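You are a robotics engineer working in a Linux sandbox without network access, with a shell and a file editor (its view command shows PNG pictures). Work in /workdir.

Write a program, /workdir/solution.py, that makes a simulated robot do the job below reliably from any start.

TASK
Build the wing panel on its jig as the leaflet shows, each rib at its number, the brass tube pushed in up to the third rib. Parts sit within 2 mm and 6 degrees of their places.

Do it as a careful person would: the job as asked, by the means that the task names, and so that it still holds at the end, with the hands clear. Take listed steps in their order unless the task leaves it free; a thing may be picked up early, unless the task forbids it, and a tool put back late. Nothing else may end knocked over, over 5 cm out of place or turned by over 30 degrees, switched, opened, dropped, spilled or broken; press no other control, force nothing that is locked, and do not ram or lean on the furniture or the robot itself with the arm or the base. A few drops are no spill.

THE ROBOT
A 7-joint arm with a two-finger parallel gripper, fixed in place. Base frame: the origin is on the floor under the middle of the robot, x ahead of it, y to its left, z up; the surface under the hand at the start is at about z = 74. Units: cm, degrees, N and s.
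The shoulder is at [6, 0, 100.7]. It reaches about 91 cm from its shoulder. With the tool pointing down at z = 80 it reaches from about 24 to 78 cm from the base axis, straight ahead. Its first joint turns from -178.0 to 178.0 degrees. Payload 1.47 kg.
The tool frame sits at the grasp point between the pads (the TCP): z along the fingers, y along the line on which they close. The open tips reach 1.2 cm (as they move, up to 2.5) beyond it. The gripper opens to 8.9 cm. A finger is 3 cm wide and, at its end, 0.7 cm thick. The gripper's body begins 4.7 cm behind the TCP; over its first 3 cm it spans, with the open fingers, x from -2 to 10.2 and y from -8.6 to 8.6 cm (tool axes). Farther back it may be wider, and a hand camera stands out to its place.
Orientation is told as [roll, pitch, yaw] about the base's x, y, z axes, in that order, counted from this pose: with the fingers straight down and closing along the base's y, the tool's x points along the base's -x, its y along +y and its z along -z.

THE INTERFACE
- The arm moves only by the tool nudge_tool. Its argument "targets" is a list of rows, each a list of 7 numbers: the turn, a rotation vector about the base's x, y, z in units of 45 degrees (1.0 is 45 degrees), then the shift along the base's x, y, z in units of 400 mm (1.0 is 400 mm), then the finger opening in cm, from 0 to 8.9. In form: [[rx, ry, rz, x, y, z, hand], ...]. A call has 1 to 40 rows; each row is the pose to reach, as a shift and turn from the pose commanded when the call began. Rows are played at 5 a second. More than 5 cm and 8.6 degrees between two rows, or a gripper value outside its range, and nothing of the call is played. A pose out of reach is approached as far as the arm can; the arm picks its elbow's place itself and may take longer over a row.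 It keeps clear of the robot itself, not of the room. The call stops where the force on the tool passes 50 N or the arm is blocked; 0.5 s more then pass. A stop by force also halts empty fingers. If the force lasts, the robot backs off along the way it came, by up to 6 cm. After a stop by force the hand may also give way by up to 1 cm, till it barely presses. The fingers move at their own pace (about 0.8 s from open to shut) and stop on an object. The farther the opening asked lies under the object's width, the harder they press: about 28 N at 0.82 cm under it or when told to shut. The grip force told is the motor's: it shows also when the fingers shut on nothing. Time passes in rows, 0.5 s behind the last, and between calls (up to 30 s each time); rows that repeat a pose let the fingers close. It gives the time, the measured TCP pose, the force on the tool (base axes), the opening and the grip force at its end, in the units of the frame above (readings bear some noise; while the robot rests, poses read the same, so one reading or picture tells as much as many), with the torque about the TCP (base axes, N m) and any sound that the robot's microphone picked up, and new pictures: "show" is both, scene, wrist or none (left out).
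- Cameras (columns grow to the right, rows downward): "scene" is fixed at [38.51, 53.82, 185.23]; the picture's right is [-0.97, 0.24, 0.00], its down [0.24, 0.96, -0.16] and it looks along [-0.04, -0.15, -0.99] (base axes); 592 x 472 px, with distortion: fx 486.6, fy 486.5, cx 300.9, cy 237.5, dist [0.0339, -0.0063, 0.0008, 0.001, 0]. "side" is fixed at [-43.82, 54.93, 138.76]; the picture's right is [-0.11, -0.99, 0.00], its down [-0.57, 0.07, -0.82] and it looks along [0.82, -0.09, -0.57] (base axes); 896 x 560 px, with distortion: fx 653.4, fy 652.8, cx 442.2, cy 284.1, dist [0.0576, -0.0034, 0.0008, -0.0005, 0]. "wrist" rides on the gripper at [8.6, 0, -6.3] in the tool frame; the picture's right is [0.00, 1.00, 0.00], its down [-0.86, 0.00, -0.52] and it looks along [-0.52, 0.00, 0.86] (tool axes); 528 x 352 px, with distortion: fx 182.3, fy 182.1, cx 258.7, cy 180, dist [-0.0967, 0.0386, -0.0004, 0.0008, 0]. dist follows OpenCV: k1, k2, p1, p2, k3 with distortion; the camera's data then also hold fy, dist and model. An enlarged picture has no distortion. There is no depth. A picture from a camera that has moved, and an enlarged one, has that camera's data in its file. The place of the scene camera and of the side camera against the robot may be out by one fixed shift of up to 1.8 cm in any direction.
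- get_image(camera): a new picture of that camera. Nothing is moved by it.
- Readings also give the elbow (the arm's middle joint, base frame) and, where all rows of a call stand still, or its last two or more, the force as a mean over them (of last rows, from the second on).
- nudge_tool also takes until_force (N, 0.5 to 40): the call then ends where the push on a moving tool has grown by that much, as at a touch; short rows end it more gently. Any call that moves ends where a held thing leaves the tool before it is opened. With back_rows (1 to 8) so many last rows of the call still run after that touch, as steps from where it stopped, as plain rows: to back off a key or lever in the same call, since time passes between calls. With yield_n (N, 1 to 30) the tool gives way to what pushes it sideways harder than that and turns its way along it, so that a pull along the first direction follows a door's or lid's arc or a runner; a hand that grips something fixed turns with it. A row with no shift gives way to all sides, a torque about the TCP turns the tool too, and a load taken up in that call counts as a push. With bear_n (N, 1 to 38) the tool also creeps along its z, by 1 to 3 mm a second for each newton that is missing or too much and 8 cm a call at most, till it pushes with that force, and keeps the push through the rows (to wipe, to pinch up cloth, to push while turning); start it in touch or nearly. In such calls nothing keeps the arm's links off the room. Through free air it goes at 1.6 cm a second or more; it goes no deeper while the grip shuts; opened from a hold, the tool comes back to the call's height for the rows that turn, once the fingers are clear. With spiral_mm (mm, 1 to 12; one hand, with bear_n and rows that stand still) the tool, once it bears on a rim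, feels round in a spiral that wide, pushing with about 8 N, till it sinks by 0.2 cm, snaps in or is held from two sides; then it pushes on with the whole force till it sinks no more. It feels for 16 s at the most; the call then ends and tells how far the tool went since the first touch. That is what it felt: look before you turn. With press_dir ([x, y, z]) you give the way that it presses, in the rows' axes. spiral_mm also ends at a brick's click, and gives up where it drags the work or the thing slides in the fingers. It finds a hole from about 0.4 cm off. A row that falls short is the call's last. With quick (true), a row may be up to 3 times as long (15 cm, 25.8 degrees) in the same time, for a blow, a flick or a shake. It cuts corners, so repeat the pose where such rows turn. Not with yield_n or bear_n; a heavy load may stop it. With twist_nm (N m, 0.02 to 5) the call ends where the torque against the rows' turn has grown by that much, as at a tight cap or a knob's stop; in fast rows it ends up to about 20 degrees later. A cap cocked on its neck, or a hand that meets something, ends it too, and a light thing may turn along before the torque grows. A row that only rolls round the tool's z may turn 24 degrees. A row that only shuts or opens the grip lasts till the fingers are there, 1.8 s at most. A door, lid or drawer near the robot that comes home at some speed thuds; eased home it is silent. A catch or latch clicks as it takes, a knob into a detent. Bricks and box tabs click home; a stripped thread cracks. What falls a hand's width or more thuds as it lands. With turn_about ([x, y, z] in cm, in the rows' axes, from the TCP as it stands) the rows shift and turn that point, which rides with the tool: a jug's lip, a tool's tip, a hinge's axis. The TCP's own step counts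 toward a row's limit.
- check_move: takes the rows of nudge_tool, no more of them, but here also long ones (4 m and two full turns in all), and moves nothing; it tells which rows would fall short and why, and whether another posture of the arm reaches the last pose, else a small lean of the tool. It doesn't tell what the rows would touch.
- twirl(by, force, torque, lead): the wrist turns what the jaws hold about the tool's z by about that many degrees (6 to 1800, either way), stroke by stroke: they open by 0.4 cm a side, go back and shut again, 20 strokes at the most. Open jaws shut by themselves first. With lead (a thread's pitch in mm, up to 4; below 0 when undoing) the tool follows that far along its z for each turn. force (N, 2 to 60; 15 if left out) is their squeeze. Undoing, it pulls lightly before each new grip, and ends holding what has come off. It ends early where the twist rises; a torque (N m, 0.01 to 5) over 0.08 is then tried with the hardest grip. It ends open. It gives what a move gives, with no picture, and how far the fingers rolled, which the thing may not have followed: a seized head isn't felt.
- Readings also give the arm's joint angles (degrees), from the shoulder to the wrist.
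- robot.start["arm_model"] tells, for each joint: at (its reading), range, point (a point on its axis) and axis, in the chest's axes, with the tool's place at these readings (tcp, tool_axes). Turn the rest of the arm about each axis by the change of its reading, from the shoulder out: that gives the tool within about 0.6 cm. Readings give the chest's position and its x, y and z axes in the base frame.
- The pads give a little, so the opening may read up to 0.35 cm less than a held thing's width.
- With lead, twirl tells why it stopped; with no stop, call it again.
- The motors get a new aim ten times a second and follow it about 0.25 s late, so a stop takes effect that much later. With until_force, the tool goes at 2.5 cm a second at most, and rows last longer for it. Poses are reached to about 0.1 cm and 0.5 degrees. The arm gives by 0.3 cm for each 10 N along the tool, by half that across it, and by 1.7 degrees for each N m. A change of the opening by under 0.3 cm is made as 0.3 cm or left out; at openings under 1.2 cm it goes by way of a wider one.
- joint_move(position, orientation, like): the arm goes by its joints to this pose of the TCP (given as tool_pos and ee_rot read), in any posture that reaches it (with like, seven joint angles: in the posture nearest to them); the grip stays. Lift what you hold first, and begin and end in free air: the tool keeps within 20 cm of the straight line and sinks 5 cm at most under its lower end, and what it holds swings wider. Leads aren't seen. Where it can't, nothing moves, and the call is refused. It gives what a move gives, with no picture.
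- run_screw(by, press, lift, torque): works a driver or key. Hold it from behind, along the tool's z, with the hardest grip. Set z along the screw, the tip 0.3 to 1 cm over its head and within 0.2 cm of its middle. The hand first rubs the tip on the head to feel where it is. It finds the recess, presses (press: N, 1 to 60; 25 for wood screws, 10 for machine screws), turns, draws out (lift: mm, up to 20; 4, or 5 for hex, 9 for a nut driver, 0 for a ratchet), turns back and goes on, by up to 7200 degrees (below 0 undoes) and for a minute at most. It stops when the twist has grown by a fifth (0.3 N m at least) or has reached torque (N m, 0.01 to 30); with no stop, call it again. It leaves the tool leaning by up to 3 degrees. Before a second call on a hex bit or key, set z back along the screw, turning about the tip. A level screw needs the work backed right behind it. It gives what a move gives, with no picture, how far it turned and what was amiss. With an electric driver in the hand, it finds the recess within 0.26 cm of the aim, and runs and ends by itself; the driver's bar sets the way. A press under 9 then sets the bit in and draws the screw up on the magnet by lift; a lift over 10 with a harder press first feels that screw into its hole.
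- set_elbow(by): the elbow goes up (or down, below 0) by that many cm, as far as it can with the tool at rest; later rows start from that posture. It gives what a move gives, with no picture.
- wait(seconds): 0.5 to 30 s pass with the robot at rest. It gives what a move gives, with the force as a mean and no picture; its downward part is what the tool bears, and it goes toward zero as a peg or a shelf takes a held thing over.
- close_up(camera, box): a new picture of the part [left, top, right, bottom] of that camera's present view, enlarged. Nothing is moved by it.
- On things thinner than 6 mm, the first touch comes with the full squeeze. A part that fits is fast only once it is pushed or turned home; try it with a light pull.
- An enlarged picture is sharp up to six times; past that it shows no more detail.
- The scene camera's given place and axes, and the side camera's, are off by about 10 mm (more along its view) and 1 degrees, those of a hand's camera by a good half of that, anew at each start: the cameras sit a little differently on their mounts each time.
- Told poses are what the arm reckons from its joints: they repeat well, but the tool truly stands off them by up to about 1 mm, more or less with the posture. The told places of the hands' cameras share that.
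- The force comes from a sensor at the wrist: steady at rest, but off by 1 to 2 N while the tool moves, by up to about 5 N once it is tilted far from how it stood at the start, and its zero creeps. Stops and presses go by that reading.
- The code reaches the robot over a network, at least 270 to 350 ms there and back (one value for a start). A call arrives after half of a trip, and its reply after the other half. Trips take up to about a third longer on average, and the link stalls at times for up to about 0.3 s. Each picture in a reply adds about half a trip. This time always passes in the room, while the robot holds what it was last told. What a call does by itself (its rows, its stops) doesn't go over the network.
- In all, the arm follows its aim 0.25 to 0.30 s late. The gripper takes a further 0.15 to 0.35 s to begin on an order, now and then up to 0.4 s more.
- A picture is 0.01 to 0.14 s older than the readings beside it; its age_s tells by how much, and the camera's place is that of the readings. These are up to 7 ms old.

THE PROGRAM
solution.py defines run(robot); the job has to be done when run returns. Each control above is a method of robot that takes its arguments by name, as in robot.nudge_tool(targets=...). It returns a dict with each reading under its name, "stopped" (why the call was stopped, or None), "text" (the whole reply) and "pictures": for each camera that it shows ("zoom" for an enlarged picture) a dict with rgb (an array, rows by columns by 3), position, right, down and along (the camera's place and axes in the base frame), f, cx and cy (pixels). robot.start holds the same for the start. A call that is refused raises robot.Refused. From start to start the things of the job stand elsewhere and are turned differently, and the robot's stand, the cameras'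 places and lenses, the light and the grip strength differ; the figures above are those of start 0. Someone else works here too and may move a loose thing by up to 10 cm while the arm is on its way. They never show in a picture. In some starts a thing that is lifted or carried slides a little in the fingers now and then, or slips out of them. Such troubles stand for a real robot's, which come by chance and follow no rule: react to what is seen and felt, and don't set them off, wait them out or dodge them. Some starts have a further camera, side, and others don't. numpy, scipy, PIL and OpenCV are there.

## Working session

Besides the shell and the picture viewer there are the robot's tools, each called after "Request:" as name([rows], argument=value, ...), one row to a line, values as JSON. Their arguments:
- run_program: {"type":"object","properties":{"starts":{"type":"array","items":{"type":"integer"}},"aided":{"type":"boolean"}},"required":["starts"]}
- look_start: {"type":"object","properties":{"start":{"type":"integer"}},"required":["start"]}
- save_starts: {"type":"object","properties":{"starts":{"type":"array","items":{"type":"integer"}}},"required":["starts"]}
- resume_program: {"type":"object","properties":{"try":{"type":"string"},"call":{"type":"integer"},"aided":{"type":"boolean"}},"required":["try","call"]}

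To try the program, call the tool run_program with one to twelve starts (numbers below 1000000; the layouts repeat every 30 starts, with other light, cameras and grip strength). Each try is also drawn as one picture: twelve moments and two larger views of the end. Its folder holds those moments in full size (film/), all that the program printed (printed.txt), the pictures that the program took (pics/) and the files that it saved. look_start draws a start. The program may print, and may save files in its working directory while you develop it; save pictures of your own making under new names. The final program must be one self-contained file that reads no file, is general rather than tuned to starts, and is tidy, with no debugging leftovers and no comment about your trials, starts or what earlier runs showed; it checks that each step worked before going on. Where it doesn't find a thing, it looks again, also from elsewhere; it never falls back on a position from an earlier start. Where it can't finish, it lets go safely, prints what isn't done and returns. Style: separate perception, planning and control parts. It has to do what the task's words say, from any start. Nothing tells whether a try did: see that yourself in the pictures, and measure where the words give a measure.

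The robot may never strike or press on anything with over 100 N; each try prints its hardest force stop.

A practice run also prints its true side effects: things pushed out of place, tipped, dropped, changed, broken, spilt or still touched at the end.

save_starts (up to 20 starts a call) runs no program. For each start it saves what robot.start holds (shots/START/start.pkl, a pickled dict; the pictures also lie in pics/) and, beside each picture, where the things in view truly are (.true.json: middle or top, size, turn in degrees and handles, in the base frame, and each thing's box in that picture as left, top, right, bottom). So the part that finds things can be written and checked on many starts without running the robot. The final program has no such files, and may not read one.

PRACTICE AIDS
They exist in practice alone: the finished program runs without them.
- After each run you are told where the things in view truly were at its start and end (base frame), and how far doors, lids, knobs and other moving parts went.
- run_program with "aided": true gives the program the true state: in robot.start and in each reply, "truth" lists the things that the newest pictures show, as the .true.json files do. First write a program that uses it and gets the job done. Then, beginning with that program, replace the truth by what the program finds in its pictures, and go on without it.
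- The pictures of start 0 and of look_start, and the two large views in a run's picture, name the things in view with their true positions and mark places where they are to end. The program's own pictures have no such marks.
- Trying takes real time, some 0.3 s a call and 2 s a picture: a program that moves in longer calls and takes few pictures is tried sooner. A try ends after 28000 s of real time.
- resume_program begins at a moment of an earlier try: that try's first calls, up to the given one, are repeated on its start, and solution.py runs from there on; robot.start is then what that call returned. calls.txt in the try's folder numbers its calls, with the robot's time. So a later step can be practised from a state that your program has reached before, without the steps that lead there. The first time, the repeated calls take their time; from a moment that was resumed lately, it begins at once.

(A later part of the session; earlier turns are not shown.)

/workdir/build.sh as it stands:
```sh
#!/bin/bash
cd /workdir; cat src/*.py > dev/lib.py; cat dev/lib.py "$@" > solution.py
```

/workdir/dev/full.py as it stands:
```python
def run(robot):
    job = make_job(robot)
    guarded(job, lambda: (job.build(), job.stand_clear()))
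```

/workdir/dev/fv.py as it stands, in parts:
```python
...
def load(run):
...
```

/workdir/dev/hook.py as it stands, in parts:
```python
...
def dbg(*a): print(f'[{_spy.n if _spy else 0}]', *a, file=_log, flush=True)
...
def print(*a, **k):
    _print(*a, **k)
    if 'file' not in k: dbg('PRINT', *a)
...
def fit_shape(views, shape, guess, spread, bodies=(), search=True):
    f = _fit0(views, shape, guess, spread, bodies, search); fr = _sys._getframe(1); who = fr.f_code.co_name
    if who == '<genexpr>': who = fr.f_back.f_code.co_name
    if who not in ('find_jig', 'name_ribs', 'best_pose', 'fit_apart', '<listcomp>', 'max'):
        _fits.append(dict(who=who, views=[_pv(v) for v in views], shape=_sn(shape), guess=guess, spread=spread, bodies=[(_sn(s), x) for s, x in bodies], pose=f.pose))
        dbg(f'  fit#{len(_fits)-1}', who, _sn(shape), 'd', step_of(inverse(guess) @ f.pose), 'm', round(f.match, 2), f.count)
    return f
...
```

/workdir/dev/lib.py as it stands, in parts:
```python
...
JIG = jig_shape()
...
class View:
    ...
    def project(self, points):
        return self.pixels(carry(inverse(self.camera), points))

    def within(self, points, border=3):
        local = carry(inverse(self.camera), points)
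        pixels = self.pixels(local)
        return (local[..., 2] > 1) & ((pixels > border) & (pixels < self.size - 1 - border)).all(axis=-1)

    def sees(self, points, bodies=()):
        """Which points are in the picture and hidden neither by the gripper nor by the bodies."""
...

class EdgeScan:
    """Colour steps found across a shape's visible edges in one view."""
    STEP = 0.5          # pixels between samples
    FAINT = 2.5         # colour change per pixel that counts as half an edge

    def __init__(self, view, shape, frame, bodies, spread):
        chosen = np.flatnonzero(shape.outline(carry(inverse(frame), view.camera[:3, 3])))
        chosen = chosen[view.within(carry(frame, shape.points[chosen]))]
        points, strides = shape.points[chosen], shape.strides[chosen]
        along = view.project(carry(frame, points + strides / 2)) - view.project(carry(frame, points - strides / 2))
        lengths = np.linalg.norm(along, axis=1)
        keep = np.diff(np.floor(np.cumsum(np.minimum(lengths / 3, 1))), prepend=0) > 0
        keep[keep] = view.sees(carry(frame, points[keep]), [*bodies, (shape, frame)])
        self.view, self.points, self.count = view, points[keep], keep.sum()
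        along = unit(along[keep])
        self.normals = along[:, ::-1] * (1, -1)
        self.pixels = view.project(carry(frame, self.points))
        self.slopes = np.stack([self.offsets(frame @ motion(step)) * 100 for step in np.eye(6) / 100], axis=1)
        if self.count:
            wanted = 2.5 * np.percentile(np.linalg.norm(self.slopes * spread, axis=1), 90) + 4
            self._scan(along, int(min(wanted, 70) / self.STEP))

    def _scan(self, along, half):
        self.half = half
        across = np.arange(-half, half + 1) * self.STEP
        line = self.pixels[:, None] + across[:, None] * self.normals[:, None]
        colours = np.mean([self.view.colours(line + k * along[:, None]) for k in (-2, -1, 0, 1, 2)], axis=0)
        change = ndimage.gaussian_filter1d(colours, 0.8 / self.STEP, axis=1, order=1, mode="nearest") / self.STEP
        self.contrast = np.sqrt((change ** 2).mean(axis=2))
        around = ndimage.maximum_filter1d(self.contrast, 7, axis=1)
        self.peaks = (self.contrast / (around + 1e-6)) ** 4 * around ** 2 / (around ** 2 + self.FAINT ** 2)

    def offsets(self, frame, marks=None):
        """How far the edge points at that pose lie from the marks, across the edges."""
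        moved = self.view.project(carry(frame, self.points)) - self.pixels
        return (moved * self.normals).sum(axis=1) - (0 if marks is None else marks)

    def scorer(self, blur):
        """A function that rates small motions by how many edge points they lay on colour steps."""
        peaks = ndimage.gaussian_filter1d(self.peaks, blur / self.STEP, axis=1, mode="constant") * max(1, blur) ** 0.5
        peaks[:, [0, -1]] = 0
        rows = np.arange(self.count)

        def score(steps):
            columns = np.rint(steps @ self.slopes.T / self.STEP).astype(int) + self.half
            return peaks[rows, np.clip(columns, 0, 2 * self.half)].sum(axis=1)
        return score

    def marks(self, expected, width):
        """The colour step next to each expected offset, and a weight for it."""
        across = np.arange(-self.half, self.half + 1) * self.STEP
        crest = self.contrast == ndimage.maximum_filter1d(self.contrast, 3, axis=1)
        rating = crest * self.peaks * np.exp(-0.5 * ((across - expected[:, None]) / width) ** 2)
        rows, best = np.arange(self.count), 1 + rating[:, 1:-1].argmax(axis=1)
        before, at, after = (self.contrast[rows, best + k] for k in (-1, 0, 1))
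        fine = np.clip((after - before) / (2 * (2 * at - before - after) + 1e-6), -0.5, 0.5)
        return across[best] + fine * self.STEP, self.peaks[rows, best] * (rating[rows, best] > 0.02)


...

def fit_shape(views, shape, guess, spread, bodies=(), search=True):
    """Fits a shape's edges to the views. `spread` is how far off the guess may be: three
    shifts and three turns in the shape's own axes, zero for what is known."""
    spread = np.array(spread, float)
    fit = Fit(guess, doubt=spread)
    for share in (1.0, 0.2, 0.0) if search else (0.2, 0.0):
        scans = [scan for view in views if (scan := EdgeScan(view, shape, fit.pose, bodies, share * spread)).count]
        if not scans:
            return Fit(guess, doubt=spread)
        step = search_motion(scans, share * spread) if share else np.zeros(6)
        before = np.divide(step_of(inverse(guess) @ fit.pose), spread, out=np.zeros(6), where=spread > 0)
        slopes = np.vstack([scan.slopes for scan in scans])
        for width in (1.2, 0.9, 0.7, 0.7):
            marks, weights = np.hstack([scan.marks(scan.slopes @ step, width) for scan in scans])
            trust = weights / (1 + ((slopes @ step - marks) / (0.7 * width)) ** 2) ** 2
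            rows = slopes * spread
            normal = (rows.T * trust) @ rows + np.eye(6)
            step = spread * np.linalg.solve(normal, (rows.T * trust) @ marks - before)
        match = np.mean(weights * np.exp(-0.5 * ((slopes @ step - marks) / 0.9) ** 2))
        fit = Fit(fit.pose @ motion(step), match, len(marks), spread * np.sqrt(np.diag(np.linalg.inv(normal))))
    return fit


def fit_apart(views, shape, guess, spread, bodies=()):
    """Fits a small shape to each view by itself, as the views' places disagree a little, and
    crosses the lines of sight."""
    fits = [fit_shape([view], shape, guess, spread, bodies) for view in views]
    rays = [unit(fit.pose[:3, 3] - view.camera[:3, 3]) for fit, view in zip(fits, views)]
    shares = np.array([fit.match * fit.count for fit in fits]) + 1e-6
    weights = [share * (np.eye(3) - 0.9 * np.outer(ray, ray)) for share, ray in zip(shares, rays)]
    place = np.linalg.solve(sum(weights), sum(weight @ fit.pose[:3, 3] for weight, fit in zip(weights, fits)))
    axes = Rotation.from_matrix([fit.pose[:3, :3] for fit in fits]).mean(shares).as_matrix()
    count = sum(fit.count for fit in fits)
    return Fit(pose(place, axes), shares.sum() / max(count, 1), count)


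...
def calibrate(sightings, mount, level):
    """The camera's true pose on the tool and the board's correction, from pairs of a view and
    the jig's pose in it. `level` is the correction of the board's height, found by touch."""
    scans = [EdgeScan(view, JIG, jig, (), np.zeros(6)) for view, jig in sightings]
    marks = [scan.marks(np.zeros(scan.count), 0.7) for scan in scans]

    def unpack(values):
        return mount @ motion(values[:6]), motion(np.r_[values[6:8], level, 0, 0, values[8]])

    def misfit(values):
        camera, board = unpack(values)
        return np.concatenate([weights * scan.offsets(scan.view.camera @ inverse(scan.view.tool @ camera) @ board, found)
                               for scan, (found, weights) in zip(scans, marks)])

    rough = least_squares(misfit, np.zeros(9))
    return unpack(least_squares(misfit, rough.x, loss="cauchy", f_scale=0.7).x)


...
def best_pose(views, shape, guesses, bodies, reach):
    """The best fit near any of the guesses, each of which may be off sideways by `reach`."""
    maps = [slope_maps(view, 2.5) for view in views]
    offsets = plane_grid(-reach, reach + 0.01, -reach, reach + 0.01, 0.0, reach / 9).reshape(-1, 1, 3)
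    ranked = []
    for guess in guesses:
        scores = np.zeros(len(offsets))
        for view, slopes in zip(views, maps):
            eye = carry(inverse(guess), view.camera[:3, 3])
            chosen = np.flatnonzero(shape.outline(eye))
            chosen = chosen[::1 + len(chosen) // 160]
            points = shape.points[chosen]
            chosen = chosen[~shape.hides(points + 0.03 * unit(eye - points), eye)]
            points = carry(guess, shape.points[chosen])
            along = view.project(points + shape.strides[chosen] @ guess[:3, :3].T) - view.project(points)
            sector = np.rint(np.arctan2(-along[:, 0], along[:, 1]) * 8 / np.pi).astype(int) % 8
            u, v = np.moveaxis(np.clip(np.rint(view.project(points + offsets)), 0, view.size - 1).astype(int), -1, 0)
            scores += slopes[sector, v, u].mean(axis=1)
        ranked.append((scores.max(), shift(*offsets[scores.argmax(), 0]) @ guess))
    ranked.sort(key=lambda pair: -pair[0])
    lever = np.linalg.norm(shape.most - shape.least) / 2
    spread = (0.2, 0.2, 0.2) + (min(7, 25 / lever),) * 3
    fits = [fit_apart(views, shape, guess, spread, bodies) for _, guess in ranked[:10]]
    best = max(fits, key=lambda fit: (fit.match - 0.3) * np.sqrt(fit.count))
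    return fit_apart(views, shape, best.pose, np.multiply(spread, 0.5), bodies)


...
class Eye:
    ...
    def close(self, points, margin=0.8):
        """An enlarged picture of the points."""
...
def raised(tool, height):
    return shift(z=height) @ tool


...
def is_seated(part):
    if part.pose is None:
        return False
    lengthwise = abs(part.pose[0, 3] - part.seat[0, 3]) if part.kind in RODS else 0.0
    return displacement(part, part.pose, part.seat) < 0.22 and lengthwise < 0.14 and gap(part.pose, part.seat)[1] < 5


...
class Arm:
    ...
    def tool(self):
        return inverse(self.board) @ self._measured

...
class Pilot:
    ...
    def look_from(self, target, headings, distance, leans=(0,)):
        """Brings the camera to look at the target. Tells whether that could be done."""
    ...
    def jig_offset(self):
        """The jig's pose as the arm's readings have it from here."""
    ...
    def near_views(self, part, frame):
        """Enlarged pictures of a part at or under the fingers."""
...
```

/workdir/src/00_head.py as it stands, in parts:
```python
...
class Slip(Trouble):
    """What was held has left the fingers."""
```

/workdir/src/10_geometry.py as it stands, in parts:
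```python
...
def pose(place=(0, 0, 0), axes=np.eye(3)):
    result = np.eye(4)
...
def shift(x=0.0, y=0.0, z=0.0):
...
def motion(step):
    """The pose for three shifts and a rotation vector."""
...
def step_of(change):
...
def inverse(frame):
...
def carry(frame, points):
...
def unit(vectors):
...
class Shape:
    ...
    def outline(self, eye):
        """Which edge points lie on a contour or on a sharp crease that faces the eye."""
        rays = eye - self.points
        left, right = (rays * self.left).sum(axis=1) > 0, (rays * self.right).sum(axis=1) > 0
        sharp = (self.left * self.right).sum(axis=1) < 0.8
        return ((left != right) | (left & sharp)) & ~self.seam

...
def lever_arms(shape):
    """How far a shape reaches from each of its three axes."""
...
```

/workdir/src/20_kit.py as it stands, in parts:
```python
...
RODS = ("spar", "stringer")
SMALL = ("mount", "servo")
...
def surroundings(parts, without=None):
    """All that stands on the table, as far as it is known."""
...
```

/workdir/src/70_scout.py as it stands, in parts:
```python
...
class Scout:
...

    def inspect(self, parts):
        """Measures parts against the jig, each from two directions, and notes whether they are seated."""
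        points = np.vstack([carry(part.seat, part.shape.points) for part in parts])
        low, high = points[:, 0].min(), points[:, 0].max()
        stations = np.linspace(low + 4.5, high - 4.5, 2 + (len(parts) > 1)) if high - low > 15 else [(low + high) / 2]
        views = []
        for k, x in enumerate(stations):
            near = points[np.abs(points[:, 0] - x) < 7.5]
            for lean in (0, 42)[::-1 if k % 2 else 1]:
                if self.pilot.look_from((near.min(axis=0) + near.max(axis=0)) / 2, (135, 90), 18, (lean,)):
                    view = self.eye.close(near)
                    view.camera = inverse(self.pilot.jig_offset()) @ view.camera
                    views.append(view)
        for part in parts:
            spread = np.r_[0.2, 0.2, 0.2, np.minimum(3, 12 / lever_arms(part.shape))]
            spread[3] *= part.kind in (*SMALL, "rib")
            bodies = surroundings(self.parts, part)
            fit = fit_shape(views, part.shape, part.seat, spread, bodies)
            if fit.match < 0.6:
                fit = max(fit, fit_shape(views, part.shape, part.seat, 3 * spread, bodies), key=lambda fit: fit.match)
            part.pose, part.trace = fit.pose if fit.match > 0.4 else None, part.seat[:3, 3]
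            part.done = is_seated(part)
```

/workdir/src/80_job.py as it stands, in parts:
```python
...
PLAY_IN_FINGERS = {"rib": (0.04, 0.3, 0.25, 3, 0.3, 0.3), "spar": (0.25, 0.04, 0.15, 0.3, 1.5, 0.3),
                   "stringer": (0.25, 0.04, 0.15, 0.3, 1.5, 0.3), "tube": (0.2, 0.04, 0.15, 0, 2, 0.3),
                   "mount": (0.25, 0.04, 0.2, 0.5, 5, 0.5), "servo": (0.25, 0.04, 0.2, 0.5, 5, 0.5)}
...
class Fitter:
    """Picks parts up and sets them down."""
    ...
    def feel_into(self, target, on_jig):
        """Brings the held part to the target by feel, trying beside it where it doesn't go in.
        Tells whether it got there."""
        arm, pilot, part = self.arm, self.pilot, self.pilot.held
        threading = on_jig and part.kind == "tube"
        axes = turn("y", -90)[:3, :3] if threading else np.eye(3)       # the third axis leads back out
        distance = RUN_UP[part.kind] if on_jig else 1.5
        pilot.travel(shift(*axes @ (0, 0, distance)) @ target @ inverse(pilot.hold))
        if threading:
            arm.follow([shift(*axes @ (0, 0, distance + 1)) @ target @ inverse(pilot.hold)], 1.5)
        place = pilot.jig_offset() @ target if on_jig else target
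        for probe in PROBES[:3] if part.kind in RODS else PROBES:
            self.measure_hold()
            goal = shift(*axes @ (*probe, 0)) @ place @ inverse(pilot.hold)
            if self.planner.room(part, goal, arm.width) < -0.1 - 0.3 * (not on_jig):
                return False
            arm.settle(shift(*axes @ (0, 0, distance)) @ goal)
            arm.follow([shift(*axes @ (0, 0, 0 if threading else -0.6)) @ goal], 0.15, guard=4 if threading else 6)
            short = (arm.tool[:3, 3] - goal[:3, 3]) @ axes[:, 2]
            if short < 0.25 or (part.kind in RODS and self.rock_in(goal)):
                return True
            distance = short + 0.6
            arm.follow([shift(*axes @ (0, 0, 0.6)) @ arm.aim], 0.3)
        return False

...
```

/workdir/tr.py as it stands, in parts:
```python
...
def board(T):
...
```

View /workdir/v/m.png

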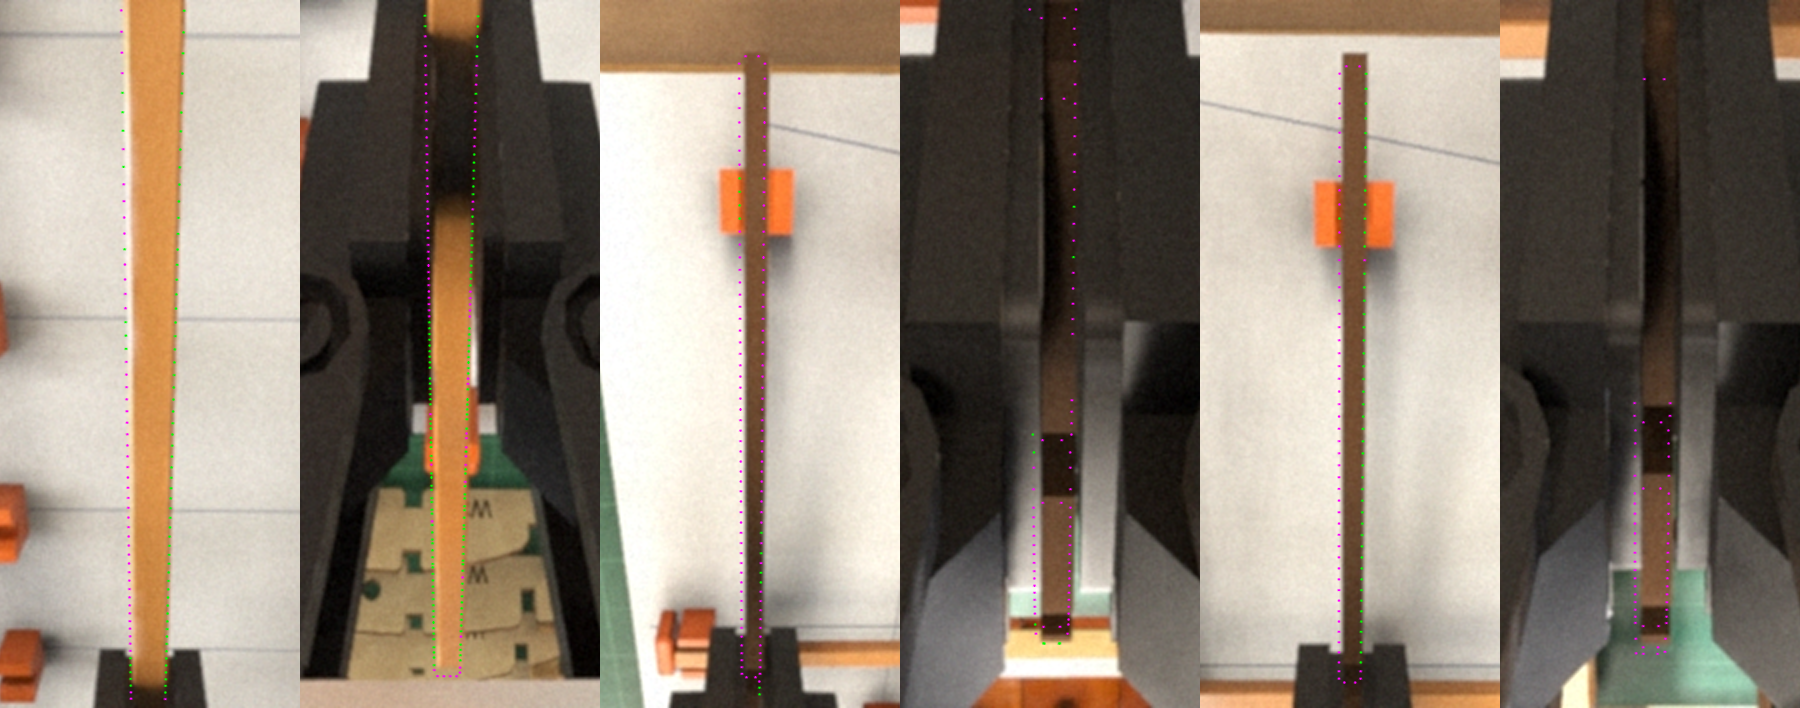

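```bash
cd /workdir && cp -r src /tmp/src_v1 && cp dev/lib.py dev/lib_old.py && python3 - <<'E'
s=open('src/30_track.py').read()
a=s.index('class EdgeScan:'); b=s.index('def fit_apart(')
new='''class EdgeScan:
    """Colour steps found across a shape's visible edges, in one or more views. A small motion
    has seven numbers here: three shifts, three turns, and the pixels by which the contour seems
    grown, as it does against a darker or brighter ground."""
    STEP = 0.5          # pixels between samples
    FAINT = 2.5         # colour change per pixel that counts as half an edge

    def __init__(self, views, shape, frame, bodies, spread):
        self.views = views
        picked = [self._pick(view, shape, frame, bodies) for view in views]
        self.points, along, outward = zip(*picked)
        self.pixels, along = self._project(frame), np.vstack(along)
        self.normals, self.count = along[:, ::-1] * (1, -1), len(along)
        slopes = [self.offsets(frame @ motion(step)) * 100 for step in np.eye(6) / 100]
        self.slopes = np.c_[np.transpose(slopes), np.sign((np.vstack(outward) * self.normals).sum(axis=1))]
        if self.count:
            wanted = 2.5 * np.percentile(np.linalg.norm(self.slopes[:, :6] * spread, axis=1), 97) + 4
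            self._scan(along, int(min(wanted, 90) / self.STEP))

    @staticmethod
    def _pick(view, shape, frame, bodies):
        """Visible edge points about three pixels apart, the edges' directions in the picture,
        and for points on the contour the way out of it."""
        contour, crease = shape.outline(carry(inverse(frame), view.camera[:3, 3]))
        chosen = np.flatnonzero(contour | crease)
        chosen = chosen[view.within(carry(frame, shape.points[chosen]))]
        points, pixels = shape.points[chosen], view.project(carry(frame, shape.points[chosen]))
        along = view.project(carry(frame, points + shape.strides[chosen] / 10)) - pixels
        outward = view.project(carry(frame, points + (shape.left + shape.right)[chosen] / 100)) - pixels
        keep = np.diff(np.floor(np.cumsum(np.minimum(np.linalg.norm(along, axis=1) * 10 / 3, 1))), prepend=0) > 0
        keep[keep] = view.sees(carry(frame, points[keep]), [*bodies, (shape, frame)])
        return points[keep], unit(along[keep]), (outward * contour[chosen, None])[keep]

    def _project(self, frame):
        return np.vstack([view.project(carry(frame, points)) for view, points in zip(self.views, self.points)])

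    def _scan(self, along, half):
        self.across = np.arange(-half, half + 1) * self.STEP
        line = self.pixels[:, None] + self.across[:, None] * self.normals[:, None]
        cuts = np.cumsum([len(points) for points in self.points])[:-1]
        colours = np.mean([np.vstack([view.colours(part) for view, part in zip(self.views, np.split(line + k * along[:, None], cuts))
                                      if len(part)]) for k in (-2, -1, 0, 1, 2)], axis=0)
        change = ndimage.gaussian_filter1d(colours, 0.8 / self.STEP, axis=1, order=1, mode="nearest") / self.STEP
        self.contrast = np.sqrt((change ** 2).mean(axis=2))
        around = ndimage.maximum_filter1d(self.contrast, 7, axis=1)
        self.peaks = (self.contrast / (around + 1e-6)) ** 4 * around ** 2 / (around ** 2 + self.FAINT ** 2)
        self.peaks[:, [0, -1]] = 0

    def offsets(self, frame):
        """How far the edge points move, across the edges, when the shape takes that pose."""
        return ((self._project(frame) - self.pixels) * self.normals).sum(axis=1)

    def emphasis(self, spread):
        """Weights that give a say to the few edges which alone show some way of moving."""
        rows = self.slopes * spread
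        leverage = (rows @ np.linalg.inv(rows.T @ rows + 9 * np.eye(7)) * rows).sum(axis=1)
        weights = 1 + np.minimum(leverage * self.count / 7, 8)
        return weights / weights.sum()

    def support(self, offsets, blurs):
        """For rows of offsets, how near each edge point comes to a colour step."""
        levels = np.rint(np.log2(np.clip(blurs, 0.5, 16))).astype(int)
        peaks = np.zeros_like(self.peaks)
        for level in np.unique(levels):
            peaks[levels == level] = 2 ** (max(level, 0) / 2) * ndimage.gaussian_filter1d(
                self.peaks[levels == level], 2.0 ** level / self.STEP, axis=1, mode="constant")
        peaks[:, [0, -1]] = 0
        columns = np.clip((offsets - self.across[0]) / self.STEP + 0.5, 0, len(self.across) - 1).astype(np.int32)
        return peaks[np.arange(self.count), columns]

    def marks(self, expected, width):
        """The colour step next to each expected offset, and a weight for it."""
        span = np.arange(-7, 8) + np.rint((expected[:, None] - self.across[0]) / self.STEP).astype(int)
        rows, span = np.arange(self.count)[:, None], np.clip(span, 1, len(self.across) - 2)
        before, at, after = (self.contrast[rows, span + k] for k in (-1, 0, 1))
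        places = self.across[span] + self.STEP * np.clip((after - before) / (2 * (2 * at - before - after) + 1e-6), -0.5, 0.5)
        weights = self.peaks[rows, span] * (at >= np.maximum(before, after))
        best = (weights * np.exp(-0.5 * ((places - expected[:, None]) / width) ** 2)).argmax(axis=1)
        return places[rows[:, 0], best], weights[rows[:, 0], best]


@dataclass
class Fit:
    pose: np.ndarray
    match: float = 0.0          # the share of the visible edges that the pictures bear out
    count: int = 0              # the number of visible edge points


def search_motions(scan, spread, weights, chains):
    """Motions of about the given spread, in units of it, that lay the edges on colour steps."""
    dice = np.random.default_rng(0)
    rows = (scan.slopes * spread).astype(np.float32)
    stiffness = (rows.T * weights) @ rows
    best = np.zeros((chains, 7))
    sweeps = np.geomspace(max(1.0, np.sqrt(np.trace(stiffness))), 0.3, 7)
    for stage, sweep in enumerate(sweeps):
        jump = np.linalg.cholesky(np.linalg.inv(np.eye(7) / 1.5 + stiffness / sweep ** 2)).T
        trials = best[:, None] + dice.normal(size=(chains, 250, 7)) @ jump * (spread > 0)
        trials[:, 0] = best
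        support = scan.support(trials.astype(np.float32) @ rows.T, 0.25 * np.linalg.norm(rows @ jump.T, axis=1))
        scores = support @ weights - 0.003 * (trials ** 2).sum(axis=2)
        best = trials[np.arange(chains), scores.argmax(axis=1)]
    return best


def polish_motion(scan, spread, weights, start, before):
    """The nearest best motion, in units of the spread, and its match."""
    rows, step = scan.slopes * spread, start
    for width in (1.2, 0.9, 0.7, 0.7):
        marks, strength = scan.marks(rows @ step, width)
        trust = weights * scan.count * strength / (1 + ((rows @ step - marks) / (0.7 * width)) ** 2) ** 2
        step = np.linalg.solve((rows.T * trust) @ rows + 3 * np.eye(7), (rows.T * trust) @ marks - 3 * before)
    return step, weights @ (strength * np.exp(-0.5 * ((rows @ step - marks) / 0.9) ** 2))


def fit_shape(views, shape, guess, spread, bodies=(), chains=8):
    """Fits a shape's edges to the views. `spread` is how far off the guess may be: three
    shifts and three turns in the shape's own axes, zero for what is known."""
    spread, fit = np.r_[spread, 0.5], Fit(guess)
    for share, tries in ((1.0, chains), (0.25, 2), (0.0, 0)):
        scan = EdgeScan(views, shape, fit.pose, bodies, share * spread[:6])
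        if scan.count < 8:
            return Fit(guess)
        weights = scan.emphasis(spread)
        before = np.divide(np.r_[step_of(inverse(guess) @ fit.pose), 0], spread, out=np.zeros(7), where=spread > 0)
        starts = [np.zeros(7), *(share * search_motions(scan, share * spread, weights, tries) if tries else ())]
        step, match = max((polish_motion(scan, spread, weights, start, before) for start in starts),
                          key=lambda pair: pair[1] - 0.003 * ((before + pair[0]) ** 2).sum())
        fit = Fit(fit.pose @ motion((step * spread)[:6]), match, scan.count)
    return fit


'''
s=s[:a]+new+s[b:]
open('src/30_track.py','w').write(s)
s=open('src/10_geometry.py').read()
s=s.replace('''        """Which edge points lie on a contour or on a sharp crease that faces the eye."""''','''        """Which edge points lie on a contour, and which on a sharp crease that faces the eye."""''')
s=s.replace("        return ((left != right) | (left & sharp)) & ~self.seam","        return (left != right) & ~self.seam, left & right & sharp & ~self.seam")
open('src/10_geometry.py','w').write(s)
s=open('src/35_find.py').read()
s=s.replace("np.flatnonzero(shape.outline(eye))","np.flatnonzero(np.any(shape.outline(eye), axis=0))")
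s=s.replace("EdgeScan(view, JIG, jig, (), np.zeros(6))","EdgeScan([view], JIG, jig, (), np.zeros(6))")
s=s.replace('''        return np.concatenate([weights * scan.offsets(scan.view.camera @ inverse(scan.view.tool @ camera) @ board, found)
                               for scan, (found, weights) in zip(scans, marks)])''','''        return np.concatenate([weights * (scan.offsets(view.camera @ inverse(view.tool @ camera) @ board) - found)
                               for (view, _), scan, (found, weights) in zip(sightings, scans, marks)])''')
open('src/35_find.py','w').write(s)
s=open('dev/viz.py').read().replace("EdgeScan(view,","EdgeScan([view],"); open('dev/viz.py','w').write(s)
s=open('dev/hook.py').read().replace("bodies=(), search=True):","bodies=(), **kw):").replace("bodies, search); fr","bodies, **kw); fr"); open('dev/hook.py','w').write(s)
E
./build.sh; cat > dev/bench.py <<'E'
import sys; sys.path.insert(0,'/workdir/dev')
from fv import *
import lib_old
def old_view(v):
    return v
G={r:load(r) for r in ('009','010','011','012')}
def bench(cases,sig,N=8,truth='pose',old=False):
    rng=np.random.default_rng(1); tot=0;ok=0;t0=time.time(); out=[]
    for r,n in cases:
        f=G[r](n); sh=f['shape']; T=f[truth]; sg=np.array(sig,float)
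        ref=fit_shape(f['views'],sh,T,sg*.2,f['bodies']); 
        if truth=='pose': T=ref.pose
        errs=[]
        for k in range(N):
            g=T@motion(rng.normal(size=6)*sg)
            a=fit_shape(f['views'],sh,g,sg,f['bodies'])
            errs.append(np.linalg.norm(carry(a.pose,sh.corners)-carry(T,sh.corners),axis=1).max())
        errs=np.array(errs); ok+=(errs<.25).sum(); tot+=N
        print(r,n,f['name'],'m %.2f'%ref.match,step_of(inverse(f[truth])@ref.pose).round(2),errs.round(1))
    print('OK',ok,tot,'t',round((time.time()-t0)/tot,2))
if __name__=='__main__':
    w=sys.argv[1]
    if 'i' in w: bench([('012',25),('010',7),('010',19),('010',31)],(.2,.3,.4,3,2,1))
    if 'h' in w: bench([('012',21),('012',28),('009',25),('009',30),('010',3),('010',9),('010',15),('010',21),('010',27),('010',33)],(.04,.3,.25,3,.3,.3),truth='guess')
    if 's' in w: bench([('010',39),('010',45)],(.25,.04,.2,.5,5,.5),truth='guess')
    if 'r' in w: bench([('012',17),('009',23),('010',56),('010',63),('010',70)],(.4,.2,.3,0,1,.5))
E
python3 dev/bench.py ihsr
```

```text
012 25 rib W1 m 0.80 [-0.    0.    0.01  0.06  0.    0.01] [0.  0.  0.  0.  0.8 1.3 0.  0. ]
010 7 rib W3 m 0.82 [-0.    0.    0.    0.04  0.07  0.01] [0.3 0.2 0.4 0.4 0.2 0.2 0.3 0.4]
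010 19 rib W5 m 0.80 [ 0.    0.   -0.   -0.    0.04  0.03] [0.2 0.1 0.3 0.1 1.  0.2 0.2 0.4]
010 31 rib W7 m 0.78 [-0.    0.    0.   -0.02  0.1   0.01] [0.1 0.2 0.3 0.3 0.2 0.2 0.5 0.4]
OK 18 32 t 0.14
012 21 rib W1 m 0.28 [ 0.    0.05 -0.02 -0.25  0.   -0.  ] [0.1 0.1 0.1 0.3 1.1 0.4 0.6 0.6]
012 28 rib W2 m 0.44 [ 0.    0.12 -0.04 -0.06  0.01 -0.03] [0.5 0.2 0.7 0.5 0.5 0.3 0.3 0.4]
009 25 rib W1 m 0.34 [-0.    0.11  0.01  0.22 -0.01  0.02] [0.2 0.5 0.2 0.3 0.8 0.3 0.2 0.7]
009 30 rib W2 m 0.79 [0.   0.12 0.02 0.59 0.01 0.03] [0.2 0.3 0.2 0.3 0.3 0.3 0.6 0.3]
010 3 rib W3 m 0.81 [ 0.01 -0.06  0.03  0.03  0.01 -0.05] [0.9 0.9 1.5 0.2 0.1 0.1 0.3 0.2]
010 9 rib W4 m 0.68 [ 0.01  0.01 -0.03 -0.04  0.01 -0.06] [0.3 0.2 0.7 0.2 0.7 1.3 0.4 0.2]
010 15 rib W5 m 0.69 [ 0.    0.02 -0.01 -0.2   0.01 -0.  ] [0.2 0.5 0.5 0.1 0.2 0.4 0.3 0.5]
010 21 rib W6 m 0.68 [-0.01  0.03  0.01 -0.14 -0.    0.05] [0.7 0.2 0.9 0.2 0.2 0.4 0.8 0.5]
010 27 rib W7 m 0.62 [-0.    0.04  0.02  0.02 -0.    0.03] [0.3 0.3 0.1 0.8 0.4 1.1 0.2 0.3]
010 33 rib W8 m 0.65 [ 0.    0.05 -0.03 -0.13  0.   -0.  ] [0.2 0.2 0.2 0.1 0.4 0.1 0.2 0.4]
OK 30 80 t 0.06
010 39 servo mount m 0.50 [-0.02  0.   -0.02 -0.01  0.01  0.02] [0.1 0.1 0.1 0.1 0.5 0.3 0.4 0.1]
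010 45 servo m 0.37 [-0.06  0.   -0.02 -0.   -0.08 -0.  ] [0.1 0.4 0.1 0.1 0.1 0.1 0.1 0.1]
OK 12 16 t 0.09
012 17 lower spar m 0.66 [-0.03  0.02 -0.01 -0.    0.02  0.  ] [0.  0.  0.  0.  1.  1.2 0.  0. ]
009 23 lower spar m 0.86 [ 0.13  0.04  0.01 -0.   -0.03  0.03] [0.2 0.1 0.6 0.6 0.2 0.4 0.3 0.5]
010 56 rear stringer m 0.82 [ 0.    0.04  0.01 -0.    0.01 -0.  ] [0.6 0.2 0.7 0.2 1.5 0.7 0.1 0.5]
010 63 rear stringer m 0.75 [-0.03  0.01 -0.02 -0.    0.   -0.01] [0.7 0.7 0.9 0.4 0.2 0.8 0.5 0.9]
010 70 lower spar m 0.80 [-0.   -0.   -0.   -0.   -0.   -0.01] [0.7 0.3 0.2 0.4 0.3 0.3 0.4 0.4]
OK 14 40 t 0.27
```

```bash
cd /workdir && python3 - <<'E'
import json
t=json.load(open('shots/0/pics/000_scene.true.json'))
print(t.keys())
seen=set()
for x in t['things']:
    if x['name'] not in seen: print(x); seen.add(x['name'])
E
grep -n "truth" -r runs/*/printed.txt | head -3; sed -n 1,5p runs/012_start0/calls.txt
```

```text
dict_keys(['time_s', 'things'])
{'name': 'panel rib', 'centre': [62.7, 27.8, 77.3], 'size': [0.3, 17.1, 2.4], 'yaw': -45.0, 'tilt': 0, 'foot_top_z': [76.1, 78.5], 'box': [131, 196, 175, 263]}
{'name': 'spruce spar', 'centre': [26.0, 34.5, 77.0], 'size': [36.0, 0.6, 0.6], 'yaw': -45.0, 'tilt': 0, 'foot_top_z': [76.7, 77.3], 'box': [253, 176, 395, 263]}
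{'name': 'carbon stringer', 'centre': [30.4, 38.9, 76.9], 'size': [36.0, 0.5, 0.5], 'yaw': -45.0, 'tilt': 0, 'foot_top_z': [76.7, 77.2], 'box': [238, 200, 381, 287]}
{'name': 'servo mount', 'centre': [40.7, 24.8, 76.0], 'size': [5.2, 2.0, 1.1], 'yaw': 153.0, 'tilt': 0, 'foot_top_z': [75.5, 76.6], 'box': [236, 186, 261, 201]}
{'name': 'aileron servo', 'centre': [69.7, 8.3, 74.6], 'size': [3.2, 1.2, 2.8], 'yaw': -123.0, 'tilt': 90, 'foot_top_z': [74.0, 75.2], 'box': [101, 148, 116, 163]}
{'name': 'joiner tube', 'centre': [6.4, 60.1, 76.9], 'size': [12.0, 0.6, 0.6], 'yaw': -45.0, 'tilt': 15, 'foot_top_z': [76.5, 77.3], 'box': [417, 296, 467, 328]}
{'name': 'wing board', 'centre': [36.8, 45.3, 75.5], 'size': [90.0, 34.0, 3.0], 'yaw': -45.0, 'tilt': 0, 'foot_top_z': [74.0, 77.0], 'box': [71, 114, 506, 464]}
1 5.3 s nudge_tool
2 5.6 s get_image
3 9.2 s nudge_tool
4 12.9 s nudge_tool
5 13.3 s get_image
```

```bash
cd /workdir && python3 - <<'E'
s=open('src/70_scout.py').read()
a=s.index('    def inspect(self, parts):')
s=s[:a]+'''    def inspect(self, parts):
        """Measures parts against the jig, each from two directions, and notes whether they are seated."""
        points = np.vstack([carry(part.seat, part.shape.points) for part in parts])
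        low, high = points[:, 0].min(), points[:, 0].max()
        stations = np.linspace(low + 4.5, high - 4.5, 2 + (len(parts) > 1)) if high - low > 15 else [(low + high) / 2]
        sides = [(135, -15), (45, -15)] if any(part.kind in ("rib", *SMALL) for part in parts) else [(90, -15)]
        sides += [(90, 45)] if any(part.kind in ("tube", *RODS) for part in parts) else []
        views = []
        for k, x in enumerate(stations):
            near = points[np.abs(points[:, 0] - x) < 7.5]
            for heading, lean in sides[::-1 if k % 2 else 1]:
                if self.pilot.look_from((near.min(axis=0) + near.max(axis=0)) / 2, (heading, 90), 19, (lean, 0)):
                    view = self.eye.close(near)
                    view.camera = inverse(self.pilot.jig_offset()) @ view.camera
                    views.append(view)
        for part in parts:
            spread = np.r_[0.2, 0.2, 0.2, np.minimum(3, 12 / lever_arms(part.shape))]
            spread[3] *= part.kind in (*SMALL, "rib")
            bodies = surroundings(self.parts, part)
            fit = fit_shape(views, part.shape, part.seat, spread, bodies)
            if fit.match < 0.7:
                far = fit_shape(views, part.shape, raised(part.seat, 0.3), 2.5 * spread, bodies, chains=30)
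                fit = far if far.match > fit.match + 0.03 else fit
            part.pose, part.trace = fit.pose if fit.match > 0.4 else None, part.seat[:3, 3]
            part.done = is_seated(part)


'''
open('src/70_scout.py','w').write(s)
s=open('src/80_job.py').read()
s=s.replace("(0, 0, 0 if threading else -0.6)","(0, 0, 0 if threading else -1.0)")
open('src/80_job.py','w').write(s)
E
cat > dev/aid.py <<'E'
# statistics of troubles, with the truth
_TN={'rib':'panel rib','spar':'spruce spar','stringer':'carbon stringer','mount':'servo mount','servo':'aileron servo','tube':'joiner tube'}
def true_of(job, part, frame):
    c=carry(job.pilot.arm.board@frame,(part.shape.least+part.shape.most)/2); L=np.ptp(part.shape.corners,axis=0).max()
    T=[t for t in (_spy.truth or []) if t['name']==_TN[part.kind] and abs(max(t['size'])-L)<.35]
    if not T: return None,None
    t=min(T,key=lambda t:np.linalg.norm(t['centre']-c))
    return (np.array(t['centre'])-c)@(job.pilot.arm.board@frame)[:3,:3],t
def _mh(s):
    p=s.pilot; part=p.held
    if s.arm.width < s.arm.opening + 0.12: raise Slip("the fingers are empty")
    views=p.near_views(part,s.arm.tool@p.hold); g=views[0].tool@p.hold
    f=fit_shape(views,part.shape,g,np.array(PLAY_IN_FINGERS[part.kind]))
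    d,t=true_of(_job,part,g)
    if d is not None:
        dbg('  TRUTH in hand',d.round(2),'tilt',t['tilt'],'yaw',t['yaw'],'ft',t['foot_top_z'])
        if np.linalg.norm(d)>.25: p.hold=p.hold@shift(*d); _fits[-1]['truth']=(d,t)
Fitter.measure_hold=_mh
TRIES_PER_PART=5
E
./build.sh dev/hook.py dev/aid.py dev/full.py
```

```text
(no output)
```

Request:
run_program(starts=[0,1], aided=true)

```text
start 0: the program ran to its end; ended at 1281 s after 773 calls; force stops 0; side effects: none; picture: runs/013_start0/film.png
truly, at the start (base frame, cm): panel rib middle [62.7, 27.8, 77.3], turned -45.0 degrees; panel rib middle [19.0, 70.9, 77.3], turned -45.0 degrees; panel rib middle [11.4, 78.0, 77.3], turned -45.0 degrees; panel rib middle [69.2, 19.6, 77.3], turned -45.0 degrees; panel rib middle [21.9, 66.4, 77.3], turned -45.0 degrees; panel rib middle [65.0, 22.8, 77.3], turned -45.0 degrees; panel rib middle [14.0, 73.3, 77.3], turned -45.0 degrees; panel rib middle [57.1, 29.6, 77.3], turned -45.0 degrees; spruce spar middle [26.0, 34.5, 77.0], turned -45.0 degrees; spruce spar middle [28.2, 36.7, 77.0], turned -45.0 degrees; carbon stringer middle [30.4, 38.9, 76.9], turned -45.0 degrees; carbon stringer middle [32.6, 41.1, 76.9], turned -45.0 degrees; servo mount middle [40.7, 24.8, 76.0], turned 153.0 degrees; aileron servo middle [69.7, 8.3, 74.6], turned -123.0 degrees; joiner tube middle [6.4, 60.1, 76.9], turned -45.0 degrees; wing board middle [36.8, 45.3, 75.5], turned -45.0 degrees
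truly, at the end (base frame, cm): panel rib middle [30.7, 61.6, 79.3], turned -45.0 degrees; panel rib middle [33.7, 58.1, 79.3], turned -45.0 degrees; panel rib middle [36.6, 54.6, 79.3], turned -45.0 degrees; panel rib middle [39.4, 51.2, 79.3], turned -45.0 degrees; panel rib middle [42.4, 47.8, 79.3], turned -45.0 degrees; panel rib middle [45.3, 44.3, 79.3], turned -45.0 degrees; panel rib middle [48.2, 40.8, 79.3], turned -45.0 degrees; panel rib middle [51.1, 37.4, 79.3], turned -45.0 degrees; spruce spar middle [39.1, 47.6, 80.2], turned -45.0 degrees; spruce spar middle [39.1, 47.6, 78.4], turned -45.0 degrees; carbon stringer middle [36.9, 45.4, 79.9], turned -45.0 degrees; carbon stringer middle [42.1, 50.6, 79.4], turned -45.0 degrees; servo mount middle [40.5, 49.1, 79.0], turned 135.0 degrees; aileron servo middle [40.5, 49.2, 79.6], turned -45.0 degrees; joiner tube middle [28.9, 55.6, 79.1], turned -46.0 degrees; wing jig middle [41.3, 49.9, 77.1], turned -45.0 degrees
rib W2: it did not go in
joiner tube: no way was found to take hold of it
joiner tube: no way was found to take hold of it
joiner tube: no way was found to take hold of it
joiner tube: no way was found to take hold of it
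Stopped the joiner tube could not be fitted
undone: ['joiner tube']

start 1: the program ran to its end; ended at 659 s after 408 calls; force stops 0; side effects: none; picture: runs/013_start1/film.png
truly, at the start (base frame, cm): panel rib middle [66.2, 24.2, 77.3], turned -45.0 degrees; panel rib middle [22.5, 67.4, 77.3], turned -45.0 degrees; panel rib middle [14.9, 74.5, 77.3], turned -45.0 degrees; panel rib middle [72.8, 16.1, 77.3], turned -45.0 degrees; panel rib middle [25.4, 62.9, 77.3], turned -45.0 degrees; panel rib middle [68.6, 19.2, 77.3], turned -45.0 degrees; panel rib middle [17.5, 69.7, 77.3], turned -45.0 degrees; panel rib middle [60.7, 26.0, 77.3], turned -45.0 degrees; spruce spar middle [29.6, 31.0, 77.0], turned -45.0 degrees; spruce spar middle [31.7, 33.2, 77.0], turned -45.0 degrees; carbon stringer middle [33.9, 35.4, 76.9], turned -45.0 degrees; carbon stringer middle [36.1, 37.5, 76.9], turned -45.0 degrees; servo mount middle [46.8, 25.3, 76.0], turned -45.0 degrees; aileron servo middle [71.1, 5.6, 75.4], turned -140.0 degrees; joiner tube middle [9.9, 56.6, 76.9], turned -45.0 degrees; wing board middle [40.3, 41.7, 75.5], turned -45.0 degrees
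truly, at the end (base frame, cm): panel rib middle [34.3, 58.0, 79.3], turned -45.0 degrees; panel rib middle [37.2, 54.6, 79.3], turned -45.0 degrees; panel rib middle [40.1, 51.1, 79.3], turned -45.0 degrees; panel rib middle [43.0, 47.7, 79.3], turned -45.0 degrees; panel rib middle [45.9, 44.2, 79.3], turned -45.0 degrees; panel rib middle [48.9, 40.8, 79.3], turned -45.0 degrees; panel rib middle [51.7, 37.3, 79.3], turned -45.0 degrees; panel rib middle [54.7, 33.8, 79.3], turned -45.0 degrees; spruce spar middle [29.6, 31.0, 77.0], turned -45.0 degrees; spruce spar middle [42.6, 44.0, 78.4], turned -45.0 degrees; carbon stringer middle [34.1, 35.5, 76.9], turned -46.0 degrees; carbon stringer middle [29.6, 37.0, 76.9], turned -45.0 degrees; servo mount middle [46.8, 25.3, 76.0], turned -45.0 degrees; aileron servo middle [71.1, 5.6, 75.4], turned -140.0 degrees; joiner tube middle [9.9, 56.6, 76.9], turned -45.0 degrees; wing board middle [40.3, 41.7, 75.5], turned -45.0 degrees
servo mount: the fingers met something
servo mount: the fingers met something
servo mount: the fingers met something
servo mount: the fingers met something
Stopped the servo mount could not be fitted
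undone: ['servo mount', 'servo', 'rear stringer', 'front stringer', 'upper spar', 'joiner tube']
```

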